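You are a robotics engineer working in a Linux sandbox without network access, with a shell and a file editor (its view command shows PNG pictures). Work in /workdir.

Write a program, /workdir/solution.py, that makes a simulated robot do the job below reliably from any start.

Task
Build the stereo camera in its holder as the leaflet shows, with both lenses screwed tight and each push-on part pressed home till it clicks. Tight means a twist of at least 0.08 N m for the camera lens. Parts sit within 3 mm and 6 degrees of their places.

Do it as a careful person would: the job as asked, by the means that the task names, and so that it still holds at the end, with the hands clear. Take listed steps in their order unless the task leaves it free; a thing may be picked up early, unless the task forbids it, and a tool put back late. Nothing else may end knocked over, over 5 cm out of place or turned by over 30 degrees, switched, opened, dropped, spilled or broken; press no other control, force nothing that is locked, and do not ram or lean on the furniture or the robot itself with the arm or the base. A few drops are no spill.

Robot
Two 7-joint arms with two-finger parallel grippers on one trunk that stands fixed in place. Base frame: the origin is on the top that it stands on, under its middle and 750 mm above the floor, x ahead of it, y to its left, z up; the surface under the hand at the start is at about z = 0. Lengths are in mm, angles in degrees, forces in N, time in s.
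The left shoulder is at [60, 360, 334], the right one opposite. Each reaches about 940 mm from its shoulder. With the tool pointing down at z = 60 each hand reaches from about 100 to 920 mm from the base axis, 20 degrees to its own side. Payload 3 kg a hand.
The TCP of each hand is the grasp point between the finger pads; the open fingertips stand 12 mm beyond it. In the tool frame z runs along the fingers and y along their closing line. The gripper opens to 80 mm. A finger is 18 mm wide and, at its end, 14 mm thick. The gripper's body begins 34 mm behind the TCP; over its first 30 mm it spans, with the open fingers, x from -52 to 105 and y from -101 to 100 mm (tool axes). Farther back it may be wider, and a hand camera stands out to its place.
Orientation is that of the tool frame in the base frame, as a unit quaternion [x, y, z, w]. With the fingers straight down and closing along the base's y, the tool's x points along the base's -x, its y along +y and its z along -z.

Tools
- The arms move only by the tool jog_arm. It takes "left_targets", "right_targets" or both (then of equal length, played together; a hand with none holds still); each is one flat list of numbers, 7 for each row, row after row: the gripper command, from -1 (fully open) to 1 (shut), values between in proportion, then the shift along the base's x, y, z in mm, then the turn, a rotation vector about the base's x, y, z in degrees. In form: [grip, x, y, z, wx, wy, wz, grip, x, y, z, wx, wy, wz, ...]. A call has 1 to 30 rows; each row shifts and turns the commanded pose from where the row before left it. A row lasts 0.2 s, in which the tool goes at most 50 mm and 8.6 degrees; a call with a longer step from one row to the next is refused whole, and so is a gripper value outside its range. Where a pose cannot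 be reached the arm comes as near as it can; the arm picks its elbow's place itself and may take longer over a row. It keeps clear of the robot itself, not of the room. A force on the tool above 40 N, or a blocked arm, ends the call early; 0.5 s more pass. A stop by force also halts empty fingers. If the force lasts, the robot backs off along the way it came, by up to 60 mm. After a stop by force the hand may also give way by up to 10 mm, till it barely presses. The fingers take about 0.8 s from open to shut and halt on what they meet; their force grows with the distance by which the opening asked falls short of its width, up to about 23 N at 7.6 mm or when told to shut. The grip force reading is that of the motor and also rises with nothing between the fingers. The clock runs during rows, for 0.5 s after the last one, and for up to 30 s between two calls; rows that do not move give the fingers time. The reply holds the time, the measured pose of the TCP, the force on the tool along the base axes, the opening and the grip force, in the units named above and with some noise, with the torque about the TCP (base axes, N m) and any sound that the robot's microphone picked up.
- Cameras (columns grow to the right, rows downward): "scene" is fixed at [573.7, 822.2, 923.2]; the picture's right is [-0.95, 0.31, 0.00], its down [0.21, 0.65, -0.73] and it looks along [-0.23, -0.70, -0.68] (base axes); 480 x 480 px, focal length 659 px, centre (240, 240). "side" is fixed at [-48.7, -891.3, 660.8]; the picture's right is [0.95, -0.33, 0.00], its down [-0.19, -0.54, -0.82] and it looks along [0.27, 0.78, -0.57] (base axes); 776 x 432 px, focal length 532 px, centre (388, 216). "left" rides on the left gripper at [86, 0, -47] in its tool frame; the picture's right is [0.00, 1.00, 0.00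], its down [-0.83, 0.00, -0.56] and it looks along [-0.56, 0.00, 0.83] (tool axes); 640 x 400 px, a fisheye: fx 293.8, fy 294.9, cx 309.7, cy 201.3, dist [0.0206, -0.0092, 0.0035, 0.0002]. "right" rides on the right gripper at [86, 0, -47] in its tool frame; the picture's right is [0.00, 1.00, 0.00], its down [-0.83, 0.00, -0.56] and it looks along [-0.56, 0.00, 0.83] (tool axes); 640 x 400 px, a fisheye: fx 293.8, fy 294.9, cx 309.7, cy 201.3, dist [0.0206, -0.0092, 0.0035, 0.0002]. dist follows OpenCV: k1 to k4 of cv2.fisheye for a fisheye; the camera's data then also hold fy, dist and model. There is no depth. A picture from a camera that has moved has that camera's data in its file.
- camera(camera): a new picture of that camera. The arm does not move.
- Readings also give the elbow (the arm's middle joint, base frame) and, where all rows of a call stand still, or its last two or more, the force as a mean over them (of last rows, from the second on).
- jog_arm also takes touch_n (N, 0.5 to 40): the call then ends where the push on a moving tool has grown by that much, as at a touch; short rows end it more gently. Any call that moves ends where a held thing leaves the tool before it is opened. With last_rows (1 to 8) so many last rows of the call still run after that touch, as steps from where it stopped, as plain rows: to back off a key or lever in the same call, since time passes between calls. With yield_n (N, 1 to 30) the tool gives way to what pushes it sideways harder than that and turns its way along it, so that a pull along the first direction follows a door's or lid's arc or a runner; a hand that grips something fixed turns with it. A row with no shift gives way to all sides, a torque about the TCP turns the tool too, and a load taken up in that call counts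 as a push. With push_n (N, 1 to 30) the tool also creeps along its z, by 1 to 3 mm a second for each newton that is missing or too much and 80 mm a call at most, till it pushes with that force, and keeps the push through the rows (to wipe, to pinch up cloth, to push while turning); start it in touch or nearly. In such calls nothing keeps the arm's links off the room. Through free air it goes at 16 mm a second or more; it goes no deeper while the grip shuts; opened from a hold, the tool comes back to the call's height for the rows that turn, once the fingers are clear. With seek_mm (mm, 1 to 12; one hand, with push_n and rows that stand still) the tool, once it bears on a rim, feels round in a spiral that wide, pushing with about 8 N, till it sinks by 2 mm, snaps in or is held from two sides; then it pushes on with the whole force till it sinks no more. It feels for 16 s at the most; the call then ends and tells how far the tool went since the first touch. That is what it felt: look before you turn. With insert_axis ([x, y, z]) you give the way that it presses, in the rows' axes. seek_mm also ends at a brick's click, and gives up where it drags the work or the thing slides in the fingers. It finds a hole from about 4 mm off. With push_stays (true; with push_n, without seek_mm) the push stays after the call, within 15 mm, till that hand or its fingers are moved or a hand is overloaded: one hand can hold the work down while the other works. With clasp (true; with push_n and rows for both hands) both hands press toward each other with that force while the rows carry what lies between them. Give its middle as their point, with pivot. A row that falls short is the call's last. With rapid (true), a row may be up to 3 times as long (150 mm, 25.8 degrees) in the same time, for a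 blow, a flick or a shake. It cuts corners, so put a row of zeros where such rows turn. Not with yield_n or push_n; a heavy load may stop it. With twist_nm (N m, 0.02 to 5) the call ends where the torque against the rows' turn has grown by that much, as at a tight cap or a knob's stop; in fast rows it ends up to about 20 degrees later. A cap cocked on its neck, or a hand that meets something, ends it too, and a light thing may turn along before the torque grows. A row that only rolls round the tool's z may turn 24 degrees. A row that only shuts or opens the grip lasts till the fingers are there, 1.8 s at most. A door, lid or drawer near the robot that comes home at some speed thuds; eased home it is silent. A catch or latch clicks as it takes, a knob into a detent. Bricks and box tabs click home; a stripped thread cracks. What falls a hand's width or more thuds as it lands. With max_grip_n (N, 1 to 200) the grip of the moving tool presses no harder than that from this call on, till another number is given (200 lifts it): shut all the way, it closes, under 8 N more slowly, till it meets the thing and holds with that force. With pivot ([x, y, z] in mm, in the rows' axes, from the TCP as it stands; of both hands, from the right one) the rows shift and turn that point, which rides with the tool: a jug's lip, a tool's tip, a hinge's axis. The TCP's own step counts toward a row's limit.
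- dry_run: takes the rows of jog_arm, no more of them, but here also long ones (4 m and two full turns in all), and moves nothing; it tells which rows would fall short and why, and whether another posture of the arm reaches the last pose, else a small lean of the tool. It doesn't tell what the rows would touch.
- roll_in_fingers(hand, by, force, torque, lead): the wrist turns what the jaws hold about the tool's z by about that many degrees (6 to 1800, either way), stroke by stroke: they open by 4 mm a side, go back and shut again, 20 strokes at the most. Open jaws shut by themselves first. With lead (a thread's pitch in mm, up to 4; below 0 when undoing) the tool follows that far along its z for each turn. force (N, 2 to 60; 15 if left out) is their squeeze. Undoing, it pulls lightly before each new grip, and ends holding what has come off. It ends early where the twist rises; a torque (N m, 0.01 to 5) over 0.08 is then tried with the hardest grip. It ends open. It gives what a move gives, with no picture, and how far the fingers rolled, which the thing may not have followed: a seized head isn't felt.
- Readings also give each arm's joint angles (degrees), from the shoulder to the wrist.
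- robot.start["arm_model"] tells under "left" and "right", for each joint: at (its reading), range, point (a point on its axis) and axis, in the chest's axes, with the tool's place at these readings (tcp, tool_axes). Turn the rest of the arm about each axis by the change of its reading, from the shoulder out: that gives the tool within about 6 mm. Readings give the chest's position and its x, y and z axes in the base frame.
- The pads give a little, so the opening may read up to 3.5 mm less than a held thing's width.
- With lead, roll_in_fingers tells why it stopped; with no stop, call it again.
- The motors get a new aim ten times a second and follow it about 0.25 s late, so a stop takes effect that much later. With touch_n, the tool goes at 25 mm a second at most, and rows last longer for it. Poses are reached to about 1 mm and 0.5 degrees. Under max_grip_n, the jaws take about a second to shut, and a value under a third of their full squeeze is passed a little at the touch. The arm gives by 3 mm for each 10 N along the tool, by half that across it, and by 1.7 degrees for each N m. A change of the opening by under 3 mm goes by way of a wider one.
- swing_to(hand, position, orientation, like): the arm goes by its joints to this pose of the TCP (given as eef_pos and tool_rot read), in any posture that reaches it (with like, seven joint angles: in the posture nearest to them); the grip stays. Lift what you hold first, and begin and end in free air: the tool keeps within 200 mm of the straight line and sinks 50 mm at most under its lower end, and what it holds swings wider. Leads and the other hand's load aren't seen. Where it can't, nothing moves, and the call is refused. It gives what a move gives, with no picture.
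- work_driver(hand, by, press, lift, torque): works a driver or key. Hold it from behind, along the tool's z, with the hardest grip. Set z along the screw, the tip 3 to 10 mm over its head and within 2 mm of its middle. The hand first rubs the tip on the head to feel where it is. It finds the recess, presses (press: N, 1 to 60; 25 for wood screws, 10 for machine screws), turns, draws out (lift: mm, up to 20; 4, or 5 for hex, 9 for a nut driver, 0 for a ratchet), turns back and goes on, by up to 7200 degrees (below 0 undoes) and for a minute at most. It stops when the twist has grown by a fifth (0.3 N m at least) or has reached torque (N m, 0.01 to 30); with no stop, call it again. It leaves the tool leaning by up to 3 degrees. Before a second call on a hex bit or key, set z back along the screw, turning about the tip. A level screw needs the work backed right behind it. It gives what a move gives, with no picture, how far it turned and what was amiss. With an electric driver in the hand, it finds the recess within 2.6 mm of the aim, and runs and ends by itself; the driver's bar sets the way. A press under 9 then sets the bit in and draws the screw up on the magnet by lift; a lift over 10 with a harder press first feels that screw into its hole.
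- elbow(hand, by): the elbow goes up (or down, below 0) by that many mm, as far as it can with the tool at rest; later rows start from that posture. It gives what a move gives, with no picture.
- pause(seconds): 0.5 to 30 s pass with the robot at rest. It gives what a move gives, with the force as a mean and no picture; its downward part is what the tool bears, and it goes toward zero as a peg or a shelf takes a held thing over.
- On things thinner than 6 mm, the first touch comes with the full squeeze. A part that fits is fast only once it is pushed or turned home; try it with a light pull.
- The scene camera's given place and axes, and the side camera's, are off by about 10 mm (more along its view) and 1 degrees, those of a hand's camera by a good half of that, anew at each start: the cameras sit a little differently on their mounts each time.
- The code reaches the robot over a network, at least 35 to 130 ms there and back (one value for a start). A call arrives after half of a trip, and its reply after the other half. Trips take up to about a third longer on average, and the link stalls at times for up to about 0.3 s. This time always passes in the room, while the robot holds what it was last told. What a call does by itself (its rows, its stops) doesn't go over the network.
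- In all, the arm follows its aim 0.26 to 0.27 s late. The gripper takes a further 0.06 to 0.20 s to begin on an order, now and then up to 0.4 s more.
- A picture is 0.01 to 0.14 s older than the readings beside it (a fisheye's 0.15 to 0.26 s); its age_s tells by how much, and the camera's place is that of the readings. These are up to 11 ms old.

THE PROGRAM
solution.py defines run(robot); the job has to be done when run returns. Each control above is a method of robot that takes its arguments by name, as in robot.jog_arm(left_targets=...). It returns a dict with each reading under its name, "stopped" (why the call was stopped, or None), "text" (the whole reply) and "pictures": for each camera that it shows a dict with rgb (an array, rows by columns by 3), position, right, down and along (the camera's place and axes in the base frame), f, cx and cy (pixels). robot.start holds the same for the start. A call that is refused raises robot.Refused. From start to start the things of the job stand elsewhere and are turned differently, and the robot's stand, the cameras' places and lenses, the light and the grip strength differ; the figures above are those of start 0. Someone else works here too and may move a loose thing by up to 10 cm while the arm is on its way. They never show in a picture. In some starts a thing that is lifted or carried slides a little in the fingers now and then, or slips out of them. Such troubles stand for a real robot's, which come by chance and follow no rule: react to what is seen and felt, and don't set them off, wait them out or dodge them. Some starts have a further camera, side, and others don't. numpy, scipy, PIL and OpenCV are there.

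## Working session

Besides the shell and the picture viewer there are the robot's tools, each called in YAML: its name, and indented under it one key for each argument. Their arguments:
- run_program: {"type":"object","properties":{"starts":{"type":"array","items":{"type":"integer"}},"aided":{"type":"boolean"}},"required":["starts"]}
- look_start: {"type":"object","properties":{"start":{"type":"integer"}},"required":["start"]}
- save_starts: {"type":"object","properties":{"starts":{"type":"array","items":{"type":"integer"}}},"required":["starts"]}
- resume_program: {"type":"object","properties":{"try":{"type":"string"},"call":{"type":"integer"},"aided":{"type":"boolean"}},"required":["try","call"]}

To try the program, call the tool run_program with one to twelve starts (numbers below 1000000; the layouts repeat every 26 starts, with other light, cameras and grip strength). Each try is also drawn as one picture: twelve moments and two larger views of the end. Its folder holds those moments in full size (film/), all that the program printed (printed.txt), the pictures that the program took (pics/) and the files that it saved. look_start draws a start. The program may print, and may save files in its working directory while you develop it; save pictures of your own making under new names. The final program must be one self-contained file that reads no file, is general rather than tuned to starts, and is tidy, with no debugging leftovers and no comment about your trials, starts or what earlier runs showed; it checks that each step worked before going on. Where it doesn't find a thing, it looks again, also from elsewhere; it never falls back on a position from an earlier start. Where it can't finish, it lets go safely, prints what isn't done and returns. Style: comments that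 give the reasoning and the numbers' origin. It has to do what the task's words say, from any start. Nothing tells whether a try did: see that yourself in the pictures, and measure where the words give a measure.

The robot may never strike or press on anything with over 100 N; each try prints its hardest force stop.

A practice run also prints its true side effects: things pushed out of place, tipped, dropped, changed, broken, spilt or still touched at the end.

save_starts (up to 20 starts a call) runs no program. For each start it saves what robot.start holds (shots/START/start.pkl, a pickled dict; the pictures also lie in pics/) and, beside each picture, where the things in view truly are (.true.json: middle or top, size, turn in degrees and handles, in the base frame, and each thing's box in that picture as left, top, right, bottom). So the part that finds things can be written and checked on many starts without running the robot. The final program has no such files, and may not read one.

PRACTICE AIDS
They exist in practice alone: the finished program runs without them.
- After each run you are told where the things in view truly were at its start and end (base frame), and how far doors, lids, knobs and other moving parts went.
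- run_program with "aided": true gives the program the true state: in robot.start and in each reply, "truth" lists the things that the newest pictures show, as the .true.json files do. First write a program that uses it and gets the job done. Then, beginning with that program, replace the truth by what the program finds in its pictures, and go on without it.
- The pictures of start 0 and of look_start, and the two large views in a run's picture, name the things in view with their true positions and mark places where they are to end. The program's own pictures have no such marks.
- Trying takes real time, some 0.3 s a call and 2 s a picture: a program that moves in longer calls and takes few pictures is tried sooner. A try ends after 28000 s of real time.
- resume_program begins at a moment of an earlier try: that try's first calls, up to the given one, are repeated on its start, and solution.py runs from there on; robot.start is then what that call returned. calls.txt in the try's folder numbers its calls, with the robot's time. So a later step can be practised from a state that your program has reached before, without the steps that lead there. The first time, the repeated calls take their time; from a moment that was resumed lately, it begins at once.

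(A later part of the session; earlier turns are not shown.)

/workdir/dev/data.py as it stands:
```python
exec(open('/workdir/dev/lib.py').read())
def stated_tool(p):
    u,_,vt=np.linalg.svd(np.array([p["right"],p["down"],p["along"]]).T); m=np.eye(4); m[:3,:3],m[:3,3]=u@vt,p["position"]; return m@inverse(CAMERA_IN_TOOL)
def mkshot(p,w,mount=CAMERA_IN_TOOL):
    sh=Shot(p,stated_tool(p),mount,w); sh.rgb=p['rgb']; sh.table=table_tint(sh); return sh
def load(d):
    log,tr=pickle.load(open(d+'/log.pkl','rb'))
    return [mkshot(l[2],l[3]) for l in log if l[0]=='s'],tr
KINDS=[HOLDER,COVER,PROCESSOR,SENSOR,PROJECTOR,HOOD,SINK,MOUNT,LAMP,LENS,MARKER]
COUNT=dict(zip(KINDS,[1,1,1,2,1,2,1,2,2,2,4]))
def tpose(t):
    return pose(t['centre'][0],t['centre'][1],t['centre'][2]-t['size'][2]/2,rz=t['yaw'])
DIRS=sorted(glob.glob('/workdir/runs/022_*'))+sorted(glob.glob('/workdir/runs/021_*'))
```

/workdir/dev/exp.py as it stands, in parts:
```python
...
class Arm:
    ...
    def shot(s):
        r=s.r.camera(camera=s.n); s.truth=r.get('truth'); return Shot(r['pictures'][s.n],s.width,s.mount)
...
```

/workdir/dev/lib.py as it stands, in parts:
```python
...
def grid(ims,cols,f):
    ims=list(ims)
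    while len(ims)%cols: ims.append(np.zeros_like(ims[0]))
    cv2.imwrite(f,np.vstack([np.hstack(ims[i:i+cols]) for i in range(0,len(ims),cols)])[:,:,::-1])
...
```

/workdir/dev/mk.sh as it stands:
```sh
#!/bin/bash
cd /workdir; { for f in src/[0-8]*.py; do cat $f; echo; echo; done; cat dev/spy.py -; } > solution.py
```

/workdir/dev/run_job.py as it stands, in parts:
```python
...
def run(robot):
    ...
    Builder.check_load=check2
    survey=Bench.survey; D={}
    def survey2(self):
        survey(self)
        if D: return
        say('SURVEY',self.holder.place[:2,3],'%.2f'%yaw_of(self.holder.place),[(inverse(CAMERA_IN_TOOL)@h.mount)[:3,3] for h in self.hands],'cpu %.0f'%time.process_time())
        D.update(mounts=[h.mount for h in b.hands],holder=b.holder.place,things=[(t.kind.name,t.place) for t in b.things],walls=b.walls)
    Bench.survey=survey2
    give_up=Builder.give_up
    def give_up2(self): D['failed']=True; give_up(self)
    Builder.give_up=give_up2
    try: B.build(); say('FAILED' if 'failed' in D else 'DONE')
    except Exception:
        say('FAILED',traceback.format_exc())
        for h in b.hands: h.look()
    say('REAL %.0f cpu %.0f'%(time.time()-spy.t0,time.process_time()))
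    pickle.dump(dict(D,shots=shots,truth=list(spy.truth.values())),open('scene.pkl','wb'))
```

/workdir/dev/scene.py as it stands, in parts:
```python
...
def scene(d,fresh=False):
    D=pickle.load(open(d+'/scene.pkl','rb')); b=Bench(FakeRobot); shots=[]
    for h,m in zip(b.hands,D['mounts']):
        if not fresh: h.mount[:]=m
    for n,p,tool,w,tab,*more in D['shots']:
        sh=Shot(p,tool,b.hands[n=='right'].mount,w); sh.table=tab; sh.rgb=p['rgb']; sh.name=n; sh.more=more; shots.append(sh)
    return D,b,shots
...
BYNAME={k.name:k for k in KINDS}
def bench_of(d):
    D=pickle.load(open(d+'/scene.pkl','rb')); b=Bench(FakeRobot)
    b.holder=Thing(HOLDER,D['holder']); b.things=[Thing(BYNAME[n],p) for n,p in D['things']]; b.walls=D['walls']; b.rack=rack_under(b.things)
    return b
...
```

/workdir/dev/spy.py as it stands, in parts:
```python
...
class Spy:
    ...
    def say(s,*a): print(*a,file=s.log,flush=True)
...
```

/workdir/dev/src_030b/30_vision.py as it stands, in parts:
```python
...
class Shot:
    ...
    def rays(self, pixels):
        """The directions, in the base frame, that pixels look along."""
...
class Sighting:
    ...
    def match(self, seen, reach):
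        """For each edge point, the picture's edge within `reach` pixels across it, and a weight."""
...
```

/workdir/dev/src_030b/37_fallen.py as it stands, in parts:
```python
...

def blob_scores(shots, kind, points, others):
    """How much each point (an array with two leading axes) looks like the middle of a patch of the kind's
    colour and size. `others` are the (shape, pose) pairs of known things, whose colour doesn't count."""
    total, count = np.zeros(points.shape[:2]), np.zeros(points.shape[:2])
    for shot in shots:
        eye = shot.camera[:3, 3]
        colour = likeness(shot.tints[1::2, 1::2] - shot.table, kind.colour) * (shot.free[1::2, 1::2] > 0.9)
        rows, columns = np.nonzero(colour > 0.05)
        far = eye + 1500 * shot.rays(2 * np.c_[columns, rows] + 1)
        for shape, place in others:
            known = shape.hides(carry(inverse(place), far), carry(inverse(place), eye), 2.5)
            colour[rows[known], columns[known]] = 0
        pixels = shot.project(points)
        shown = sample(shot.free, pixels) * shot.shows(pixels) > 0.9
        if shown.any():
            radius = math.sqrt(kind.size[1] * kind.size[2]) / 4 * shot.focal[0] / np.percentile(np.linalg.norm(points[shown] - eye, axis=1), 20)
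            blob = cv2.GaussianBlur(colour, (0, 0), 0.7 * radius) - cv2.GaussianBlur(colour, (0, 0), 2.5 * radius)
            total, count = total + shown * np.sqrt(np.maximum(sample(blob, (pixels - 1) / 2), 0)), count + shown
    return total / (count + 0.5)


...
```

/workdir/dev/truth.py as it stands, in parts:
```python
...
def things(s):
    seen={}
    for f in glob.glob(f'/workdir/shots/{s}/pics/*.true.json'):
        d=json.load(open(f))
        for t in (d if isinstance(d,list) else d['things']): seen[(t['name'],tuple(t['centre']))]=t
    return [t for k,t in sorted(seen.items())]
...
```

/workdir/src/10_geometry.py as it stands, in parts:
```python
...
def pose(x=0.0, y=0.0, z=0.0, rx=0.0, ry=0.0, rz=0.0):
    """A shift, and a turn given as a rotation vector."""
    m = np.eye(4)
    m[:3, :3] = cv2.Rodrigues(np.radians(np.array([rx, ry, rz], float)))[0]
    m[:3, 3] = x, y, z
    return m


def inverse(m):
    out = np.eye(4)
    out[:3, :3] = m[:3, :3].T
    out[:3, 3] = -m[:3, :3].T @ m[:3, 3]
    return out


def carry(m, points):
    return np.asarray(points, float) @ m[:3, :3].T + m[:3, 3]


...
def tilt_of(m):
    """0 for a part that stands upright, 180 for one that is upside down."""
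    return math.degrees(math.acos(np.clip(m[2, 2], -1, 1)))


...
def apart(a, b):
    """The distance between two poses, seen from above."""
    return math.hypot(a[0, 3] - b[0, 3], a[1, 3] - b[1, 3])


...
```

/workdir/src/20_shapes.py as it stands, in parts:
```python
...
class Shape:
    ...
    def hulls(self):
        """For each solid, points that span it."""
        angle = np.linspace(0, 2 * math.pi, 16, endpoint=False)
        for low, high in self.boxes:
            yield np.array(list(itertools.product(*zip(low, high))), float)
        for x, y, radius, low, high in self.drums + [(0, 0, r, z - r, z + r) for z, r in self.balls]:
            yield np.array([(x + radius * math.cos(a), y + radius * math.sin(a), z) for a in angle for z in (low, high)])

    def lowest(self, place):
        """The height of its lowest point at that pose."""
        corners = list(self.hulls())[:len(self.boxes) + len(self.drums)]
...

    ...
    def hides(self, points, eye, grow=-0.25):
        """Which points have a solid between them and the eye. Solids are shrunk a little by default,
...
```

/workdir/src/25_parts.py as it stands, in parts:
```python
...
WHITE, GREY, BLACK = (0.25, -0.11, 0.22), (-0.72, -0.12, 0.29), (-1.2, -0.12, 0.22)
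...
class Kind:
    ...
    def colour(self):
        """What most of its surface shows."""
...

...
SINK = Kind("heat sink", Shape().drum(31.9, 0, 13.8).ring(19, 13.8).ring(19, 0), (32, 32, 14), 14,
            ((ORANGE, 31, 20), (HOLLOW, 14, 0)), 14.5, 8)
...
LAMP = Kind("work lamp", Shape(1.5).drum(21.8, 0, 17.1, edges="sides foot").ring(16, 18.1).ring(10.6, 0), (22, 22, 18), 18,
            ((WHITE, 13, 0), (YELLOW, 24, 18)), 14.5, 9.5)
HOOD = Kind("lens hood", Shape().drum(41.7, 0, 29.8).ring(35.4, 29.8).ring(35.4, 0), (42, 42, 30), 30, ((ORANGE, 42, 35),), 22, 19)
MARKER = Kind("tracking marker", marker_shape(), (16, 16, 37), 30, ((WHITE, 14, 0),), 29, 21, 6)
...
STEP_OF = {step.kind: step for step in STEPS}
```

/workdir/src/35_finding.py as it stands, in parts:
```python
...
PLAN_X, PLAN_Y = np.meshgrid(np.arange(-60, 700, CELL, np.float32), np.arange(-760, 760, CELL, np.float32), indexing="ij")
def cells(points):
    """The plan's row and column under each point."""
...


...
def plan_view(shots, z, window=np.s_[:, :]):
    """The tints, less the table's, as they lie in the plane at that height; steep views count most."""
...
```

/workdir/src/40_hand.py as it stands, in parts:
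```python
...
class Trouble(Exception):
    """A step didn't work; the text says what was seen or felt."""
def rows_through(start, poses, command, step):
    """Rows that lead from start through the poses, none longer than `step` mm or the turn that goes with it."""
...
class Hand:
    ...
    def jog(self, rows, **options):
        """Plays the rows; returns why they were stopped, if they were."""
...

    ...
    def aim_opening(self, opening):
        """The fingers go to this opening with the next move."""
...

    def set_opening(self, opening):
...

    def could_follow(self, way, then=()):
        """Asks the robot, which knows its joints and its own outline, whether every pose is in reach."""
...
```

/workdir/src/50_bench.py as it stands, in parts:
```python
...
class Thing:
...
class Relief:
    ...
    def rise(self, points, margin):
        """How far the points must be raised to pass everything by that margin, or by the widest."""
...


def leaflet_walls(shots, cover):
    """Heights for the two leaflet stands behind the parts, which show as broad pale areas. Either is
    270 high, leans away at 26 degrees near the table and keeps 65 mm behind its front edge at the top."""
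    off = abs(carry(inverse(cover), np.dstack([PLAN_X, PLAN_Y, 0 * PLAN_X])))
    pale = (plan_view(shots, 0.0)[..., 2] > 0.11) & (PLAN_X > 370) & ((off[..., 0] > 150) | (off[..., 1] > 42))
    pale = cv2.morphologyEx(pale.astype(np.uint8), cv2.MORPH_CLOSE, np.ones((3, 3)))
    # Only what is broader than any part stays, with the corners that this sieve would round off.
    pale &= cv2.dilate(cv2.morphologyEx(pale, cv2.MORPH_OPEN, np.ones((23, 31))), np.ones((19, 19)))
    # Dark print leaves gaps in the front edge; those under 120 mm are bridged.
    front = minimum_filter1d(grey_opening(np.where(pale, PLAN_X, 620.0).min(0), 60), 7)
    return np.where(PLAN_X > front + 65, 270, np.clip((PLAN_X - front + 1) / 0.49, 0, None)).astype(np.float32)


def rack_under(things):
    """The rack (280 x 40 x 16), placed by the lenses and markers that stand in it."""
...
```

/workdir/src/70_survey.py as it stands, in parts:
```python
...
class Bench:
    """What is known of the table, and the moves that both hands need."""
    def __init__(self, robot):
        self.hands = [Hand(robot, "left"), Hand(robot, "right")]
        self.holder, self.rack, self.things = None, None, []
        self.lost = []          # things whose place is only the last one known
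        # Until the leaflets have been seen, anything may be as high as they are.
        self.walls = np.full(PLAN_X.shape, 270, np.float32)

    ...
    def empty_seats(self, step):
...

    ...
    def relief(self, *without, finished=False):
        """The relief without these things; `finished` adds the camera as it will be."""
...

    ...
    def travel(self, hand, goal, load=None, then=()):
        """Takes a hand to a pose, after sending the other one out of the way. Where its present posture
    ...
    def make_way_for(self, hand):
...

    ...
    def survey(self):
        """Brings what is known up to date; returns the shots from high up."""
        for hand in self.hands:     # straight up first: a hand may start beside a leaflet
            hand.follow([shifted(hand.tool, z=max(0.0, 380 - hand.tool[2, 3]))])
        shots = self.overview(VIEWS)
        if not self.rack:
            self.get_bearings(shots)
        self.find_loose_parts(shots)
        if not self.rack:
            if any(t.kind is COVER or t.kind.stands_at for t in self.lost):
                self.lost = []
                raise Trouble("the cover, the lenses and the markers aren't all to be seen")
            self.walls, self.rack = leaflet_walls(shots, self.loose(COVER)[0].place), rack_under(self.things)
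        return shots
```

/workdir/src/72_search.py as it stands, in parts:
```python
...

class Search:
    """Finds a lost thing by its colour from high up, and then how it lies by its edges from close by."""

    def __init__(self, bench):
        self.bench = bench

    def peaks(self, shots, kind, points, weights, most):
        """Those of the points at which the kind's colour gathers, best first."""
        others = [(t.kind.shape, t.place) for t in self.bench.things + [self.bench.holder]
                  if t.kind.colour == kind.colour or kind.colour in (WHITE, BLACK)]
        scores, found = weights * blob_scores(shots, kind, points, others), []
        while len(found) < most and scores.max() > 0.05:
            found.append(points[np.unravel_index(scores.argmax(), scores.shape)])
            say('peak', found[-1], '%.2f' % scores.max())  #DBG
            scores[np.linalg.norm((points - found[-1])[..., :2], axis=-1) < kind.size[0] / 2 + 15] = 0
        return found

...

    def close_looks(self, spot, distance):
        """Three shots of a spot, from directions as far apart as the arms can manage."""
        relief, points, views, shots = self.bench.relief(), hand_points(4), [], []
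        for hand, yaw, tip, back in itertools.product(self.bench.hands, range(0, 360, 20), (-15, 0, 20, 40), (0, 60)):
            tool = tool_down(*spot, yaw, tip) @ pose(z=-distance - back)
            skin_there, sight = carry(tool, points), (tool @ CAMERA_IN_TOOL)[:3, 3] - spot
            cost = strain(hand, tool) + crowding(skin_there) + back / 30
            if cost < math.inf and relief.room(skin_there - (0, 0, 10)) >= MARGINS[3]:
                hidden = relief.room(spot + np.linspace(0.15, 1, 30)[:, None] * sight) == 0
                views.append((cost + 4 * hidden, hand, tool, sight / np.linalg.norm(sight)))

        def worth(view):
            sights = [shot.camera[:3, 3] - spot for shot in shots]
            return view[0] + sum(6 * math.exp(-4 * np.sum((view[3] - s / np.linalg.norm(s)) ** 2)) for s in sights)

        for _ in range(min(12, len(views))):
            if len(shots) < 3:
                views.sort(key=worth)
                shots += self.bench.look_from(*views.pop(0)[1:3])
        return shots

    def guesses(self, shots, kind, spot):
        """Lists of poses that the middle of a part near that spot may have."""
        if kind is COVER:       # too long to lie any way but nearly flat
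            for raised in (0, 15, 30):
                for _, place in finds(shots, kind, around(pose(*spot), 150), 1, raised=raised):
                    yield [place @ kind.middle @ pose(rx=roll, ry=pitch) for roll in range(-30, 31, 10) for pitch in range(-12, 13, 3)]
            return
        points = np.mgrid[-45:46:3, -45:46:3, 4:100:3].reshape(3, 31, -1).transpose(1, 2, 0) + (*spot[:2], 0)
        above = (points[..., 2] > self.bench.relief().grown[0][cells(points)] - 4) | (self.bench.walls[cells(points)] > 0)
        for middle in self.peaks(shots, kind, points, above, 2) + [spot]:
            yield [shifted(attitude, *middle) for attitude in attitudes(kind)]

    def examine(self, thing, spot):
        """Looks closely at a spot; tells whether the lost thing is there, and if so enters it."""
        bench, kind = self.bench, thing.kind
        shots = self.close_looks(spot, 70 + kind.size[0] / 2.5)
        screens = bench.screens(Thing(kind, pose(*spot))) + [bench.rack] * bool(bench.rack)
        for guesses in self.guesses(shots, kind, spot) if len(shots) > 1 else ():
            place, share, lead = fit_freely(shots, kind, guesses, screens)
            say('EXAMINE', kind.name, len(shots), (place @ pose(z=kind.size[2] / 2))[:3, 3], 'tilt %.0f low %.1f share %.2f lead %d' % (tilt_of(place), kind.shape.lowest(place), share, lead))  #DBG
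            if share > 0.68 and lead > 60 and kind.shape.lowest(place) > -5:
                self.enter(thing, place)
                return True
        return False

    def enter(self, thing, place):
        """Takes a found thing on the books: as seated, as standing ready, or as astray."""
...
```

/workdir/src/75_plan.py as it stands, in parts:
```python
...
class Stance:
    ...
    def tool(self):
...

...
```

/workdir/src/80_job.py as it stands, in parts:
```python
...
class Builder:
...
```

```bash
cd /workdir && python - <<'E'
s=open('dev/run_job.py').read()
s=s.replace('''    give_up=Builder.give_up
''','''    enter=Search.enter
    def enter2(self,thing,place):
        enter(self,thing,place); c=(thing.place@pose(z=thing.kind.size[2]/2))[:3,3]
        T=[t for s in shots[-3:] for t in s[7] or [] if t['name']==thing.kind.name]
        if T:
            t=min(T,key=lambda t:np.linalg.norm(t['centre']-c)); say('STRAY truth',t['centre'],'tilt',t['tilt'],'err',c-t['centre'],'%.0f'%(tilt_of(thing.place)-t['tilt']))
    Search.enter=enter2
    if 'tamper' in globals(): tamper(B,spy)
    give_up=Builder.give_up
''')
s=s.replace('''        survey(self)
        if D: return
''','''        far=survey(self)
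        if D: return far
''').replace('''walls=b.walls)
''','''walls=b.walls); return far
''')
open('dev/run_job.py','w').write(s)
E
cat > dev/tamper.py <<'E'
CHANCE=0.45
def tamper(B,spy):
    import os
    rng=np.random.default_rng(int(os.getcwd().split('start')[-1])); b=B.bench; travel=Bench.travel; count={}
    def travel2(self,hand,goal,load=None,then=()):
        if load and not load.astray and count.get(load.kind,0)<len(STEP_OF[load.kind].seats) and B.stance is not B.pick:
            count[load.kind]=count.get(load.kind,0)+1
            if rng.random()<CHANCE:
                self.make_way_for(hand)
                way=next((w for w in self.way(hand,goal,load,low_routes) if hand.could_follow(w,then)),None)
                if way:
                    rows=rows_through(hand.tool,way,hand.command,45.)
                    i=min(len(rows)-1,rng.integers(1,5) if rng.random()<.75 else rng.integers(1,len(rows))); hand.aim_opening(load.width+8)
                    hand.jog(rows[:i]+[[hand.command,*r[1:]] for r in rows[i:i+3]]); hand.set_opening(0)
                    say('DROP',load.kind.name,'row',i,len(rows),'from',load.place[:2,3],'hand',hand.tool[:3,3])
                    raise Trouble('dropped '+load.kind.name)
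        return travel(self,hand,goal,load,then)
    Bench.travel=travel2
    find=Search.find_lost
    def find2(self,shots):
        try: find(self,shots)
        except Trouble as e:
            t=b.lost[0]
            if t.kind not in (LAMP,HOOD,MARKER,SINK) or 'to be found' not in str(e): raise
            say('STRAY NOT FOUND',t.kind.name); b.lost.remove(t); t.place=b.empty_seats(STEP_OF[t.kind])[0]; t.seated,t.astray=True,False; b.things.append(t); find2(self,shots)
    Search.find_lost=find2
E
cat > dev/summ.sh <<'E'
#!/bin/bash
for d in runs/$1_*; do echo "== $d $(grep -h REAL $d/spy.txt) moves $(grep -c '# PLAN' $d/spy.txt)"; grep -h "# SLID\|# TROUBLE [^d]\|# DONE\|# FAILED\|# GAVE\|# STRAY\|# DROP\|# FOUND\|^[A-Za-z]*\(Error\|Trouble\)\|heard: \(pop\|crack\)\|leaves${2:+\|$2}" $d/spy.txt | cut -c1-200; done
E
cat dev/tamper.py dev/run_job.py | dev/mk.sh; python -c "import solution"
```

```text
(no output)
```

run_program:
  starts: [182,183]
  aided: true

```text
start 182: the program ran to its end; ended at 2633 s after 786 calls; force stops 3, the hardest at 40 N; side effects: none; picture: runs/031_start182/film.png
truly, at the start (base frame, mm): heat sink middle [93.0, 113.0, 7.0], turned -83.0 degrees; image sensor middle [318.0, 108.0, 6.0], turned -102.0 degrees; lens mount middle [416.0, 123.0, 9.0], turned -89.0 degrees; image sensor middle [342.0, 186.0, 6.0], turned -89.0 degrees; lens mount middle [434.0, 181.0, 9.0], turned -98.0 degrees; tracking marker middle [430.0, -411.0, 25.0], turned -97.0 degrees; tracking marker middle [426.0, -447.0, 25.0], turned -97.0 degrees; tracking marker middle [422.0, -483.0, 25.0], turned -97.0 degrees; tracking marker middle [418.0, -519.0, 25.0], turned -97.0 degrees; processor module middle [226.0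, 110.0, 10.0], turned -108.0 degrees; pattern projector middle [142.0, 258.0, 17.0], turned -117.0 degrees; camera lens middle [444.0, -297.0, 29.0], turned -97.0 degrees; camera lens middle [437.0, -357.0, 29.0], turned -97.0 degrees; camera cover middle [411.0, -52.0, 22.0], turned -95.0 degrees; lens hood middle [300.0, -329.0, 15.0], turned -84.0 degrees; work lamp middle [327.0, -252.0, 9.0], turned -98.0 degrees
truly, at the end (base frame, mm): heat sink middle [250.0, -110.0, 39.0], turned -149.0 degrees; image sensor middle [250.0, -185.0, 26.0], turned 90.0 degrees; lens mount middle [412.0, 117.0, 9.0], turned -88.0 degrees; image sensor middle [250.0, -35.0, 26.0], turned -90.0 degrees; lens mount middle [434.0, 181.0, 9.0], turned -98.0 degrees; tracking marker middle [430.0, -411.0, 25.0], turned -97.0 degrees; tracking marker middle [426.0, -447.0, 25.0], turned -97.0 degrees; tracking marker middle [422.0, -483.0, 25.0], turned -97.0 degrees; tracking marker middle [418.0, -519.0, 25.0], turned -97.0 degrees; processor module middle [250.0, -110.0, 30.0], turned 90.0 degrees; pattern projector middle [250.0, -110.0, 49.0], turned -168.0 degrees; camera lens middle [444.0, -297.0, 29.0], turned -97.0 degrees; camera lens middle [437.0, -357.0, 29.0], turned -97.0 degrees; camera cover middle [411.0, -52.0, 22.0], turned -95.0 degrees; lens hood middle [300.0, -329.0, 15.0], turned -84.0 degrees; work lamp middle [327.0, -252.0, 9.0], turned -98.0 degrees
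Trouble: dropped processor module.
Trouble: dropped pattern projector.
Trouble: dropped heat sink.
Trouble: the part slipped out of the left hand.
Trouble: dropped lens mount.
Trouble: the lens mount isn't to be found.
Trouble: the lens mount isn't to be found.
Trouble: the lens mount isn't to be found.
Trouble: the lens mount isn't to be found.
Not done: lens mount (0 of 2 fitted).
Not done: camera lens (0 of 2 fitted).
Not done: camera cover (0 of 1 fitted).
Not done: work lamp (0 of 2 fitted).
Not done: lens hood (0 of 2 fitted).
Not done: tracking marker (0 of 4 fitted).

start 183: the program ran to its end; ended at 2725 s after 798 calls; force stops 2, the hardest at 43 N; side effects: none; picture: runs/031_start183/film.png
truly, at the start (base frame, mm): heat sink middle [135.0, 547.0, 7.0], turned -96.0 degrees; image sensor middle [259.0, 432.0, 6.0], turned -91.0 degrees; lens mount middle [372.0, 424.0, 9.0], turned -93.0 degrees; image sensor middle [325.0, 544.0, 6.0], turned -84.0 degrees; lens mount middle [355.0, 482.0, 9.0], turned -83.0 degrees; tracking marker middle [422.0, -100.0, 25.0], turned -90.0 degrees; tracking marker middle [422.0, -136.0, 25.0], turned -90.0 degrees; tracking marker middle [422.0, -172.0, 25.0], turned -90.0 degrees; tracking marker middle [422.0, -208.0, 25.0], turned -90.0 degrees; processor module middle [181.0, 400.0, 10.0], turned -126.0 degrees; pattern projector middle [233.0, 587.0, 17.0], turned -67.0 degrees; camera lens middle [422.0, 15.0, 29.0], turned -90.0 degrees; camera lens middle [422.0, -45.0, 29.0], turned -90.0 degrees; camera cover middle [350.0, 237.0, 22.0], turned -91.0 degrees; lens hood middle [157.0, 53.0, 15.0], turned -87.0 degrees; work lamp middle [154.0, -29.0, 9.0], turned -86.0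 degrees
truly, at the end (base frame, mm): heat sink middle [250.0, 190.0, 39.0], turned 145.0 degrees; image sensor middle [249.0, 265.0, 26.0], turned 90.0 degrees; lens mount middle [372.0, 424.0, 9.0], turned -93.0 degrees; image sensor middle [249.0, 115.0, 26.0], turned -90.0 degrees; lens mount middle [403.0, 392.0, 16.0], turned -95.0 degrees; tracking marker middle [422.0, -100.0, 25.0], turned -90.0 degrees; tracking marker middle [422.0, -136.0, 25.0], turned -90.0 degrees; tracking marker middle [422.0, -172.0, 25.0], turned -90.0 degrees; tracking marker middle [422.0, -208.0, 25.0], turned -90.0 degrees; processor module middle [249.0, 190.0, 30.0], turned -90.0 degrees; pattern projector middle [249.0, 190.0, 49.0], turned -172.0 degrees; camera lens middle [422.0, 15.0, 29.0], turned -90.0 degrees; camera lens middle [422.0, -45.0, 29.0], turned -90.0 degrees; camera cover middle [354.0, 237.0, 22.0], turned -91.0 degrees; lens hood middle [157.0, 53.0, 15.0], turned -87.0 degrees; work lamp middle [154.0, -29.0, 9.0], turned -86.0 degrees
Trouble: dropped image sensor.
Trouble: dropped lens mount.
Trouble: the lens mount isn't to be found.
Trouble: the lens mount isn't to be found.
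Trouble: no hand can stand the fallen lens mount up.
Trouble: the lens mount isn't to be found.
Trouble: the lens mount isn't to be found.
Not done: lens mount (0 of 2 fitted).
Not done: camera lens (0 of 2 fitted).
Not done: camera cover (0 of 1 fitted).
Not done: work lamp (0 of 2 fitted).
Not done: lens hood (0 of 2 fitted).
Not done: tracking marker (0 of 4 fitted).
```

```bash
cd /workdir && dev/summ.sh 031 "# EXAM\|# peak\|stopped in.*force" | cut -c1-260 | awk 'NR<75'
```

```text
== runs/031_start182    # REAL 2767 cpu 1067 moves 11
   # DROP processor module row 1 12 from [225.6  110.71] hand [237.   68.3  64.8]
   # peak [232. 112.  10.] 0.62
   # peak [204.  80.  10.] 0.12
   # peak [416.  104.   21.4] 0.10
   # peak [60. 20. 10.] 0.10
   # peak [272.  -40.   29.5] 0.09
   # peak [226. 112.  10.] 0.58
   # peak [205.  70.  55.] 0.30
   # EXAMINE processor module 3 [226.93 111.37  10.01] tilt 1 low -0.3 share 0.75 lead 302
   # FOUND processor module ready
   # STRAY truth [227.0, 111.0, 10.0] tilt 0 err [-0.17  0.43  0.  ] 0
108 jog r 5 g1.00 {'touch_n': 5} t280 [ 249.4 -109.5   33.9] yaw-0 tip-0 F [-1.  -0.6  0.7] w 53.3 q [ 59  12   0 168  22   0  37] heard: snap | stopped in row 5 (right hand): the force on the tool ch
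   # DROP pattern projector row 8 16 from [142.08 257.97] hand [254.1  -6.5  92.2]
   # peak [248.  88.   9.] 0.45
   # peak [248. 112.   9.] 0.33
   # peak [244.  64.   9.] 0.30
   # peak [104.  104.   22.8] 0.21
   # peak [292.  28.  21.] 0.21
   # peak [245.  91.  10.] 0.38
   # peak [221. 133.  91.] 0.31
   # EXAMINE pattern projector 3 [245.56  91.89   8.67] tilt 89 low -0.5 share 0.88 lead 282
   # FOUND pattern projector astray
   # STRAY truth [245.0, 91.0, 9.0] tilt 90 err [0.56 0.89 0.21] -1
177 jog r 2 g1.00 {'touch_n': 5} t438 [359.6 261.2  23.6] yaw30 tip-38 F [-0.7 -0.5  0.7] w 16.8 q [ 78  49 -18 100 -76  10 114] stopped in row 2 (right hand): the force on the tool changed by as much
   # peak [366. 267.  16.] 0.34
   # peak [354. 288.   4.] 0.22
   # EXAMINE pattern projector 3 [366.76 265.87  16.82] tilt 1 low -0.3 share 0.90 lead 288
   # FOUND pattern projector ready
   # STRAY truth [367.0, 266.0, 17.0] tilt 0 err [-0.04 -0.3   0.  ] 0
213 jog l 5 g1.00 {'touch_n': 5} t510 [ 250.1 -108.4   56.8] yaw-75 tip0 F [-1.   0.5  0.7] w 17.2 q [ 38  27  26 134 -28  24  13] heard: snap | stopped in row 5 (left hand): the force on the tool cha
   # DROP heat sink row 2 13 from [ 93.2  113.29] hand [168.2  47.7  72.4]
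   # peak [124.  96.   7.] 0.51
   # peak [292.  36.  19.] 0.33
   # peak [240.  48.  19.] 0.30
   # peak [212.  32.  19.] 0.21
   # peak [ 212. -252.   19.] 0.20
   # peak [118.  96.  10.] 0.47
   # peak [154.  81.  43.] 0.36
   # EXAMINE heat sink 3 [116.84  94.93   6.85] tilt 179 low -0.3 share 0.92 lead 289
   # FOUND heat sink ready
   # STRAY truth [117.0, 95.0, 7.0] tilt 0 err [-0.24 -0.18 -0.  ] 0
284 jog l 5 g1.00 {'touch_n': 5} t660 [ 250.3 -110.4   71.9] yaw-75 tip30 F [ 0.   0.5 -0.7] w 30.4 q [ 44  36  26 111 -19  68   7] stopped in row 2 (left hand): the force on the tool changed by as mu
285 jog l 5 g1.00 {'touch_n': 5} t660 [ 250.4 -110.4   71.9] yaw-75 tip30 F [-0.8 -0.6  0.9] w 30.4 q [ 44  36  26 110 -18  69   7] stopped in row 2 (left hand): the force on the tool changed by as mu
312 jog l 2 g1.00 {'touch_n': 5} t702 [249.5 -34.6  35. ] yaw0 tip-0 F [-0.2  1.5  0.3] w 37.2 q [ 45  22  15 146 -24  14  82] stopped in row 2 (left hand): the force on the tool changed by as much as
   # TROUBLE the part slipped out of the left hand
   # peak [332.    0.    5.5] 0.51
   # peak [304.   20.    5.5] 0.41
   # peak [280. -68.  25.] 0.27
   # peak [224.  -68.   32.3] 0.27
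   # peak [ 284.  -104.    22.1] 0.26
   # peak [317.   6.   4.] 0.53
   # peak [344. -15.  97.] 0.27
   # EXAMINE image sensor 3 [321.47   7.24   5.08] tilt 1 low -0.7 share 0.93 lead 467
   # FOUND image sensor ready
   # STRAY truth [321.0, 7.0, 6.0] tilt 0 err [ 0.44  0.29 -0.5 ] 0
378 jog l 2 g1.00 {'touch_n': 5} t845 [ 250.3 -185.5   35.8] yaw-180 tip-0 F [-0.4 -0.4  0.9] w 37.2 q [ 14  59  58 114 -68  51 -68] stopped in row 2 (left hand): the force on the tool changed by as m
   # DROP lens mount row 2 15 from [416.18 123.7 ] hand [386.6   2.6  76.8]
   # peak [548.     0.    26.87] 0.46
   # peak [556.   -36.    30.95] 0.43
   # peak [540.    36.    26.87] 0.42
   # peak [512.   152.    22.79] 0.41
   # peak [ 504.   -172.     26.87] 0.40
   # peak [506.  12.  64.] 0.52
   # peak [521. -27.  58.] 0.51
   # EXAMINE lens mount 3 [498.     8.31  75.87] tilt 158 low 63.0 share 0.24 lead -205
   # EXAMINE lens mount 3 [522.11 -18.53  64.98] tilt 140 low 45.4 share 0.39 lead -109
   # EXAMINE lens mount 3 [555.83  -9.49  35.67] tilt 140 low 17.1 share 0.43 lead -78
438 jog r 27 g0.90  t1021 [538.5 -79.4 229.1] yaw-2 tip-14 F [-0.6  0.4  2.8] w 4.0 q [  9   5  22 132 -18  33  48] stopped in row 23 (right hand): the force on the tool passed its limit at 4
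   # peak [517. -27.  67.] 0.51
   # peak [532. -75.  64.] 0.49
   # EXAMINE lens mount 3 [504.77 -27.53  69.96] tilt 55 low 44.6 share 0.40 lead -100
   # EXAMINE lens mount 3 [524.61 -68.2   61.21] tilt 136 low 41.2 share 0.31 lead -172
   # EXAMINE lens mount 3 [568.41 -34.01  36.22] tilt 48 low 16.2 share 0.49 lead -11
```

```bash
cd /workdir && grep -h "passed its limit" runs/031_*/spy.txt | cut -c1-200; grep -n "# EXAM\|# TROUBLE\|# FOUND\|# STRAY" runs/031_start183/spy.txt | awk '/FOUND|STRAY|TROUBLE|share 0.[6-9]/' | cut -c1-150; cat > dev/vwalls.py <<'E'
exec(open('/workdir/dev/scene.py').read())
ims=[]
for r in sys.argv[1:]:
    D,b,shots=scene('/workdir/runs/'+r)
    t=plan_view(shots[:6],0.0)+shots[0].table; rgb=np.exp(t@np.linalg.inv(np.float32([[1 / 3, 1, 0], [1 / 3, -1, -1], [1 / 3, 0, 1]])))-6
    im=np.clip(rgb*1.2,0,255).astype(np.uint8).copy()
    for lv,c in ((1,(255,0,0)),(200,(0,255,0))):
        m=(D['walls']>lv).astype(np.uint8); im[(m-cv2.erode(m,np.ones((3,3))))>0]=c
    ims.append(cv2.resize(im[::-1,::-1],None,fx=1.5,fy=1.5))
grid(ims,1,'/workdir/v/m.png')
E
python dev/vwalls.py 031_start182 031_start183
```

```text
438 jog r 27 g0.90  t1021 [538.5 -79.4 229.1] yaw-2 tip-14 F [-0.6  0.4  2.8] w 4.0 q [  9   5  22 132 -18  33  48] stopped in row 23 (right hand): the force on the tool passed its limit at 4
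536 jog r 27 g0.90  t1468 [539.9 -79.8 228.1] yaw-2 tip-14 F [0.2 0.  1.3] w 4.0 q [  4   6  28 132 -20  33  48] stopped in row 23 (right hand): the force on the tool passed its limit at 4
633 jog r 27 g0.90  t1909 [538.2 -80.4 225.2] yaw-2 tip-14 F [-0.1  0.5  0.5] w 4.0 q [  4   6  27 133 -20  32  48] stopped in row 23 (right hand): the force on the tool passed its limit at 4
394 jog r 30 g0.90  t903 [503.7  63.1 276.4] yaw17 tip-16 F [ 0.2 -0.5  3.2] w 4.3 q [ 17  10  28 120 -20  39  42] stopped in row 30 (right hand): the force on the tool passed its limit at 4
399 jog l 9 g0.90  t918 [493.  148.7 227.6] yaw23 tip-14 F [-0.4 -0.8 -1. ] w 3.7 q [-48 -24  79 144  22  34  36] stopped in row 6 (left hand): the force on the tool passed its limit at 40 
212:   # TROUBLE dropped image sensor
252:   # EXAMINE image sensor 3 [337.02 254.13  56.74] tilt 134 low 38.8 share 0.60 lead 72
253:   # EXAMINE image sensor 3 [284.84 245.37  11.54] tilt 91 low -7.5 share 0.74 lead 102
272:   # EXAMINE image sensor 3 [304.25 246.27  16.02] tilt 32 low 0.6 share 0.92 lead 346
273:   # FOUND image sensor astray
274:   # STRAY truth [304.0, 246.0, 16.0] tilt 33 err [ 0.25  0.27 -0.59] -1
310:   # EXAMINE image sensor 3 [ 332.31 -101.94    5.68] tilt 0 low 0.1 share 0.99 lead 504
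311:   # FOUND image sensor ready
312:   # STRAY truth [332.0, -102.0, 6.0] tilt 0 err [ 0.31  0.08 -0.5 ] 0
421:   # TROUBLE dropped lens mount
563:   # TROUBLE the lens mount isn't to be found
698:   # TROUBLE the lens mount isn't to be found
792:   # EXAMINE lens mount 3 [514.69 360.65  43.24] tilt 95 low 20.4 share 0.71 lead 220
793:   # FOUND lens mount astray
794:   # STRAY truth [403.0, 392.0, 16.0] tilt 23 err [111.69 -31.35  27.24] 72
795:   # TROUBLE no hand can stand the fallen lens mount up
854:   # EXAMINE lens mount 3 [514.61 361.34  45.8 ] tilt 95 low 22.3 share 0.60 lead 97
855:   # EXAMINE lens mount 3 [547.15 362.    84.31] tilt 95 low 62.4 share 0.64 lead 127
923:   # TROUBLE the lens mount isn't to be found
1048:   # TROUBLE the lens mount isn't to be found
```

View /workdir/v/m.png

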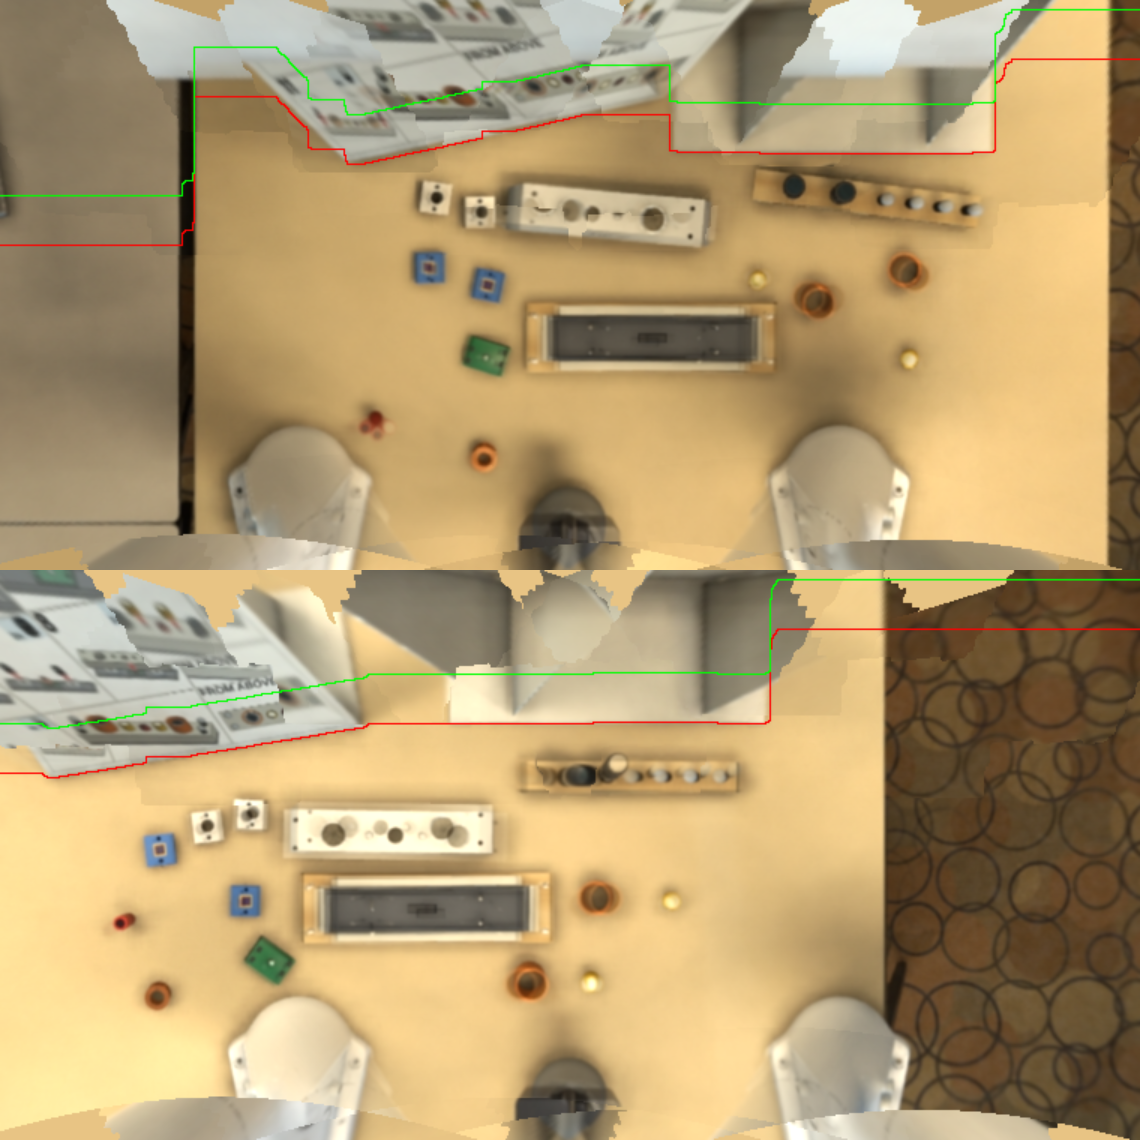

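```bash
cd /workdir && ls runs/031_start183/film | head -30; ls runs/031_start183/pics | head -5; sed -n '/^39[0-9] /p' runs/031_start183/spy.txt | cut -c1-420; ls shots/1/pics shots/1 shots/0/pics
```

```text
00_0s.png
01_63s.png
02_152s.png
03_249s.png
04_392s.png
05_579s.png
06_926s.png
07_1219s.png
08_1532s.png
09_1934s.png
10_2282s.png
11_2725s.png
000_left.json
000_left.png
000_right.json
000_right.png
000_scene.json
390 camera left
391 jog l 30 g0.90  t892 [358.8 604.8 388.7] yaw-4 tip16 F [-0.1 -0.6 -0.1] w 3.7 q [-54 -24  18 132  -4  82 -42] 
392 jog l 20 g0.90  t896 [ 57.7 679.5 598.3] yaw90 tip0 F [ 0.  -0.2 -0.5] w 3.7 q [-86 -37  -3 113  -2 104   2] 
393 dry right 17 every row is in reach
394 jog r 30 g0.90  t903 [503.7  63.1 276.4] yaw17 tip-16 F [ 0.2 -0.5  3.2] w 4.3 q [ 17  10  28 120 -20  39  42] stopped in row 30 (right hand): the force on the tool passed its limit at 4
395 jog r 4 g0.90  t904 [504.7  64.5 317.4] yaw17 tip-16 F [ 0.5  0.7 -0.4] w 4.3 q [ 17   7  29 117 -15  44  38] 
396 jog r 25 g0.90  t910 [ 366.4 -454.8  596.6] yaw-17 tip-0 F [-0.1 -0.1  0.1] w 4.3 q [ -8 -37  -6 114  -4 103   4] 
397 dry left 23 every row is in reach
398 jog l 30 g0.90  t917 [506.  229.3 259.9] yaw28 tip-13 F [-0.4  0.7 -0.1] w 3.7 q [-44 -26  64 146  23  39  30] 
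399 jog l 9 g0.90  t918 [493.  148.7 227.6] yaw23 tip-14 F [-0.4 -0.8 -1. ] w 3.7 q [-48 -24  79 144  22  34  36] stopped in row 6 (left hand): the force on the tool passed its limit at 40 
shots/0/pics:
000_left.json
000_left.png
000_left.true.json
000_right.json
000_right.png
000_right.true.json
000_scene.json
000_scene.png
000_scene.true.json
000_side.json
000_side.png
000_side.true.json

shots/1:
pics
start.pkl

shots/1/pics:
000_left.json
000_left.png
000_left.true.json
000_right.json
000_right.png
000_right.true.json
000_scene.json
000_scene.png
000_scene.true.json
000_side.json
000_side.png
000_side.true.json
```

View /workdir/start0/pics/000_side.png

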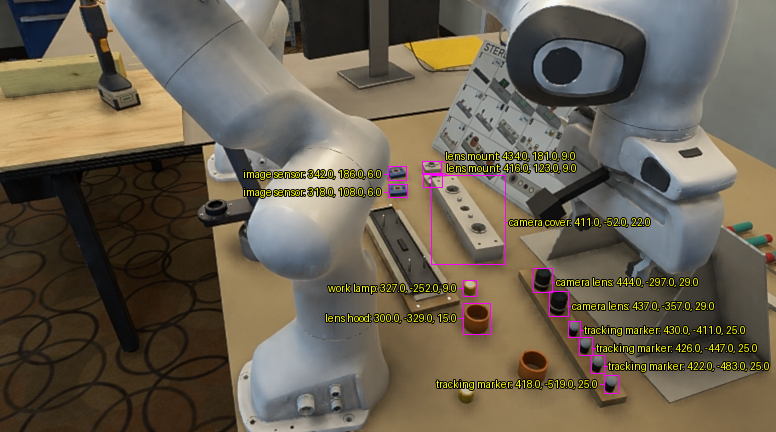

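```bash
cd /workdir && python - <<'E'
def sub(f,a,b,n=1):
    s=open(f).read(); assert s.count(a)==n,(f,a,s.count(a))
    open(f,'w').write(s.replace(a,b))
f='src/50_bench.py'
sub(f,'''    270 high, leans away at 26 degrees near the table and keeps 65 mm behind its front edge at the top."""''','''    270 high and leans away at 26 degrees near the table. At the top one of them is only 60 mm behind its
    front edge; 45 leaves something to spare."""''')
sub(f,'PLAN_X > front + 65, 270','PLAN_X > front + 45, 270')
f='src/37_fallen.py'
sub(f,'''def blob_scores(shots, kind, points, others):
    """How much each point (an array with two leading axes) looks like the middle of a patch of the kind's
    colour and size. `others` are the (shape, pose) pairs of known things, whose colour doesn't count."""''','''def blob_scores(shots, kind, points, things, walls):
    """How much each point (an array with two leading axes) looks like the middle of a patch of the kind's
    colour and size. What the leaflets and the known things show of that colour doesn't count."""''')
sub(f,'''        far = eye + 1500 * shot.rays(2 * np.c_[columns, rows] + 1)
        for shape, place in others:
            known = shape.hides(carry(inverse(place), far), carry(inverse(place), eye), 2.5)
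            colour[rows[known], columns[known]] = 0
''','''        rays = shot.rays(2 * np.c_[columns, rows] + 1)
        on_table = eye + rays * eye[2] / np.maximum(-rays[:, 2:], 0.05)
        known = walls[cells(on_table)] > 0
        for thing in things:
            if thing.kind.colour == kind.colour or kind.colour in (WHITE, BLACK):      # most things have some of these
                known |= thing.kind.shape.hides(carry(inverse(thing.place), on_table), carry(inverse(thing.place), eye), 2.5)
        colour[rows[known], columns[known]] = 0
''')
s=open('src/72_search.py').read()
a=s.index('    def peaks('); b=s.index('    def close_looks')
s=s[:a]+'''    def blobs(self, shots, kind, points):
        return blob_scores(shots, kind, points, self.bench.things + [self.bench.holder], self.bench.walls)

    def likely_spots(self, thing, shots):
        """Where its colour shows now and didn't at first. It may have rolled anywhere, but hardly far."""
        bench, kind = self.bench, thing.kind
        surface = bench.relief().grown[0]
        points = np.dstack([PLAN_X, PLAN_Y, np.where(surface < 90, surface, 0) + min(kind.size) / 2])[::2, ::2]
        near = np.exp(-(np.linalg.norm(points[..., :2] - thing.place[:2, 3], axis=-1) / 250) ** 2)
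        scores = self.blobs(shots, kind, points)
        if bench.first_sight:
            scores -= blob_scores(bench.first_sight[0], kind, points, bench.first_sight[1], bench.walls)
        free = bench.walls[::2, ::2] == 0
        return peaks(points, scores * free * (1 + near) / 2, kind, 4) + peaks(points, near * free, kind, 1)

'''+s[b:]
s=s.replace('''class Search:''','''def peaks(points, scores, kind, most):
    """The points with the highest scores, at least a part's breadth apart."""
    found = []
    while len(found) < most and scores.max() > 0.08:
        found.append(points[np.unravel_index(scores.argmax(), scores.shape)])
        say('peak', found[-1], '%.2f' % scores.max())  #DBG
        scores[np.linalg.norm((points - found[-1])[..., :2], axis=-1) < kind.size[0] / 2 + 15] = 0
    return found


class Search:''')
s=s.replace('''        above = (points[..., 2] > self.bench.relief().grown[0][cells(points)] - 4) | (self.bench.walls[cells(points)] > 0)
        for middle in self.peaks(shots, kind, points, above, 2) + [spot]:''','''        above = points[..., 2] > self.bench.relief().grown[0][cells(points)] - 4
        for middle in peaks(points, above * self.blobs(shots, kind, points), kind, 2) + [spot]:''')
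open('src/72_search.py','w').write(s)
f='src/70_survey.py'
sub(f,'''        self.lost = []          # things whose place is only the last one known
''','''        self.lost = []          # things whose place is only the last one known
        self.first_sight = None     # the first shots from high up, and the things as they stood then
''')
sub(f,'''rack_under(self.things)
''','''rack_under(self.things)
            if not self.lost:
                self.first_sight = shots, [copy.copy(thing) for thing in self.things + [self.holder]]
''')
E
cat > dev/vfar.py <<'E'
exec(open('/workdir/dev/scene.py').read())
import time
def far_cases(d):
    D,b,shots=scene(d); b=bench_of(d); b.first_sight=shots[:6],[copy.copy(t) for t in b.things+[b.holder]]
    L=open(d+'/spy.txt').read().split('\n'); by={s.more[0]:i for i,s in enumerate(shots)}; kind=None; last=None
    for i,l in enumerate(L):
        if '# PLAN' in l: kind=next(k for n,k in BYNAME.items() if l.split('PLAN ')[1].startswith(n))
        m=re.match(r'\d+ jog . .*? t\d+ \[(.*?)\]',l)
        if m: last=np.array(m[1].split(),float)
        if 'TROUBLE dropped' in l or 'TROUBLE the part slipped' in l:
            calls=[int(x.split()[0]) for x in L[i:] if re.match(r'\d+ camera',x)][:7]
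            if len(calls)<7: continue
            S=[shots[by[c]] for c in calls]; things=S[6].more[1] if S[6].tool[2,3]<290 else S[0].more[1]
            b.things=[Thing(BYNAME[n],P,seated) for n,P,seated,held in things if held is None]
            T=[np.array(t['centre']) for s in S[:6] for t in s.more[2] or [] if t['name']==kind.name and not any(o.kind is kind and np.hypot(*(o.place[:2,3]-t['centre'][:2]))<5 for o in b.things)]
            yield b,Thing(kind,pose(*last)),S[:6],T[0] if T else None
if sys.argv[0].endswith('vfar.py'):
  for r in sys.argv[1:]:
    for d in sorted(glob.glob('/workdir/runs/'+r)):
        for b,t,S,c in far_cases(d):
            out=[]; say=lambda *a: out.append(a[2]); t0=time.time(); spots=Search(b).likely_spots(t,S)
            print(d[-3:],t.kind.name[-8:].ljust(8),c,[('%d'%np.linalg.norm((s-c)[:2]) if c is not None else s[:2])+':'+o for s,o in zip(spots,out)] if c is not None else list(zip([s[:2] for s in spots],out)),'%.0fs'%(time.time()-t0),flush=True)
E
python dev/vfar.py '031*' '030_start16[359]' 030_start173
```

```text
182 r module [227. 111.  10.] ['5:0.62', '38:0.11', '43:1.00'] 1s
182 rojector [245.  91.   9.] ['3:0.40', '25:0.26', '23:0.21', '99:1.00'] 0s
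182 eat sink [117.  95.   7.] ['7:0.49', '24:0.21', '28:0.09', '69:1.00'] 1s
182 e sensor [321.   7.   6.] ['13:0.51', '21:0.41', '132:0.14', '130:0.13', '98:1.00'] 1s
182 ns mount [412. 117.   9.] ['10:0.35', '23:0.23', '35:0.13', '33:0.11', '115:1.00'] 3s
183 e sensor [304. 246.  16.] ['13:0.52', '106:0.12', '86:0.11', '34:0.11', '55:1.00'] 1s
183 ns mount [403. 392.  16.] ['12:0.33', '27:0.27', '1114:0.12', '26:0.11', '102:1.00'] 2s
163 ens hood None [(array([ 280., -344.], dtype=float32), '0.31'), (array([ 372., -248.], dtype=float32), '0.24'), (array([ 372., -192.], dtype=float32), '0.23'), (array([ 252., -368.], dtype=float32), '0.16'), (array([ 280., -224.], dtype=float32), '1.00')] 1s
165 e sensor [256. 104.   6.] ['14:0.44', '20:0.33', '213:0.11', '215:0.11', '88:1.00'] 1s
169 ns mount [305. 157.   9.] ['9:0.50', '25:0.28', '31:0.11', '273:0.09', '121:1.00'] 4s
173 ork lamp [-105. -894. -741.] ['592:0.12', '643:1.00'] 1s
```

```bash
cd /workdir && python - <<'E'
def sub(f,a,b,n=1):
    s=open(f).read(); assert s.count(a)==n,(f,a,s.count(a))
    open(f,'w').write(s.replace(a,b))
f='src/72_search.py'
sub(f,'''def peaks(points, scores, kind, most):
    """The points with the highest scores, at least a part's breadth apart."""''','''def peaks(points, scores, spacing, most):
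    """The points with the highest scores, at least that far apart."""''')
sub(f,"< kind.size[0] / 2 + 15] = 0","< spacing] = 0")
sub(f,"scores.max() > 0.08","scores.max() > 0.1")
sub(f,"peaks(points, scores * free * (1 + near) / 2, kind, 4) + peaks(points, near * free, kind, 1)","peaks(points, scores * free * (1 + near) / 2, 45, 4) + peaks(points, near * free, 45, 1)")
sub(f,"peaks(points, above * self.blobs(shots, kind, points), kind, 2)","peaks(points, above * self.blobs(shots, kind, points), 20, 2)")
sub(f,'''        for guesses in self.guesses(shots, kind, spot) if len(shots) > 1 else ():
''','''        relief = bench.relief()
        for guesses in self.guesses(shots, kind, spot) if len(shots) > 1 else ():
''')
sub(f,'''            if share > 0.68 and lead > 60 and kind.shape.lowest(place) > -5:
''','''            rests = kind.shape.lowest(place) > -4 and relief.rise(carry(place, np.vstack(list(kind.shape.hulls()))), 8) > -4
            if share > 0.68 and lead > 60 and rests and bench.walls[cells(place[:3, 3])] < 40:
''')
s=open('dev/run_job.py').read()
s=s.replace('''    enter=Search.enter
''','''    guesses=Search.guesses; near=[]
    def guesses2(self,S,kind,spot):
        near.append((kind.name,spot,list(range(len(shots)-len(S),len(shots))),[(t.kind.name,t.place) for t in b.things])); return guesses(self,S,kind,spot)
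    Search.guesses=guesses2
    enter=Search.enter
''').replace("dict(D,shots=shots,","dict(D,shots=shots,near=near,")
open('dev/run_job.py','w').write(s)
E
sed -i 's/^CHANCE=0.45/CHANCE=0.45; MOST_REPEATS=1/' dev/tamper.py; cat dev/tamper.py dev/run_job.py | dev/mk.sh; python -c "import solution"
```

```text
(no output)
```

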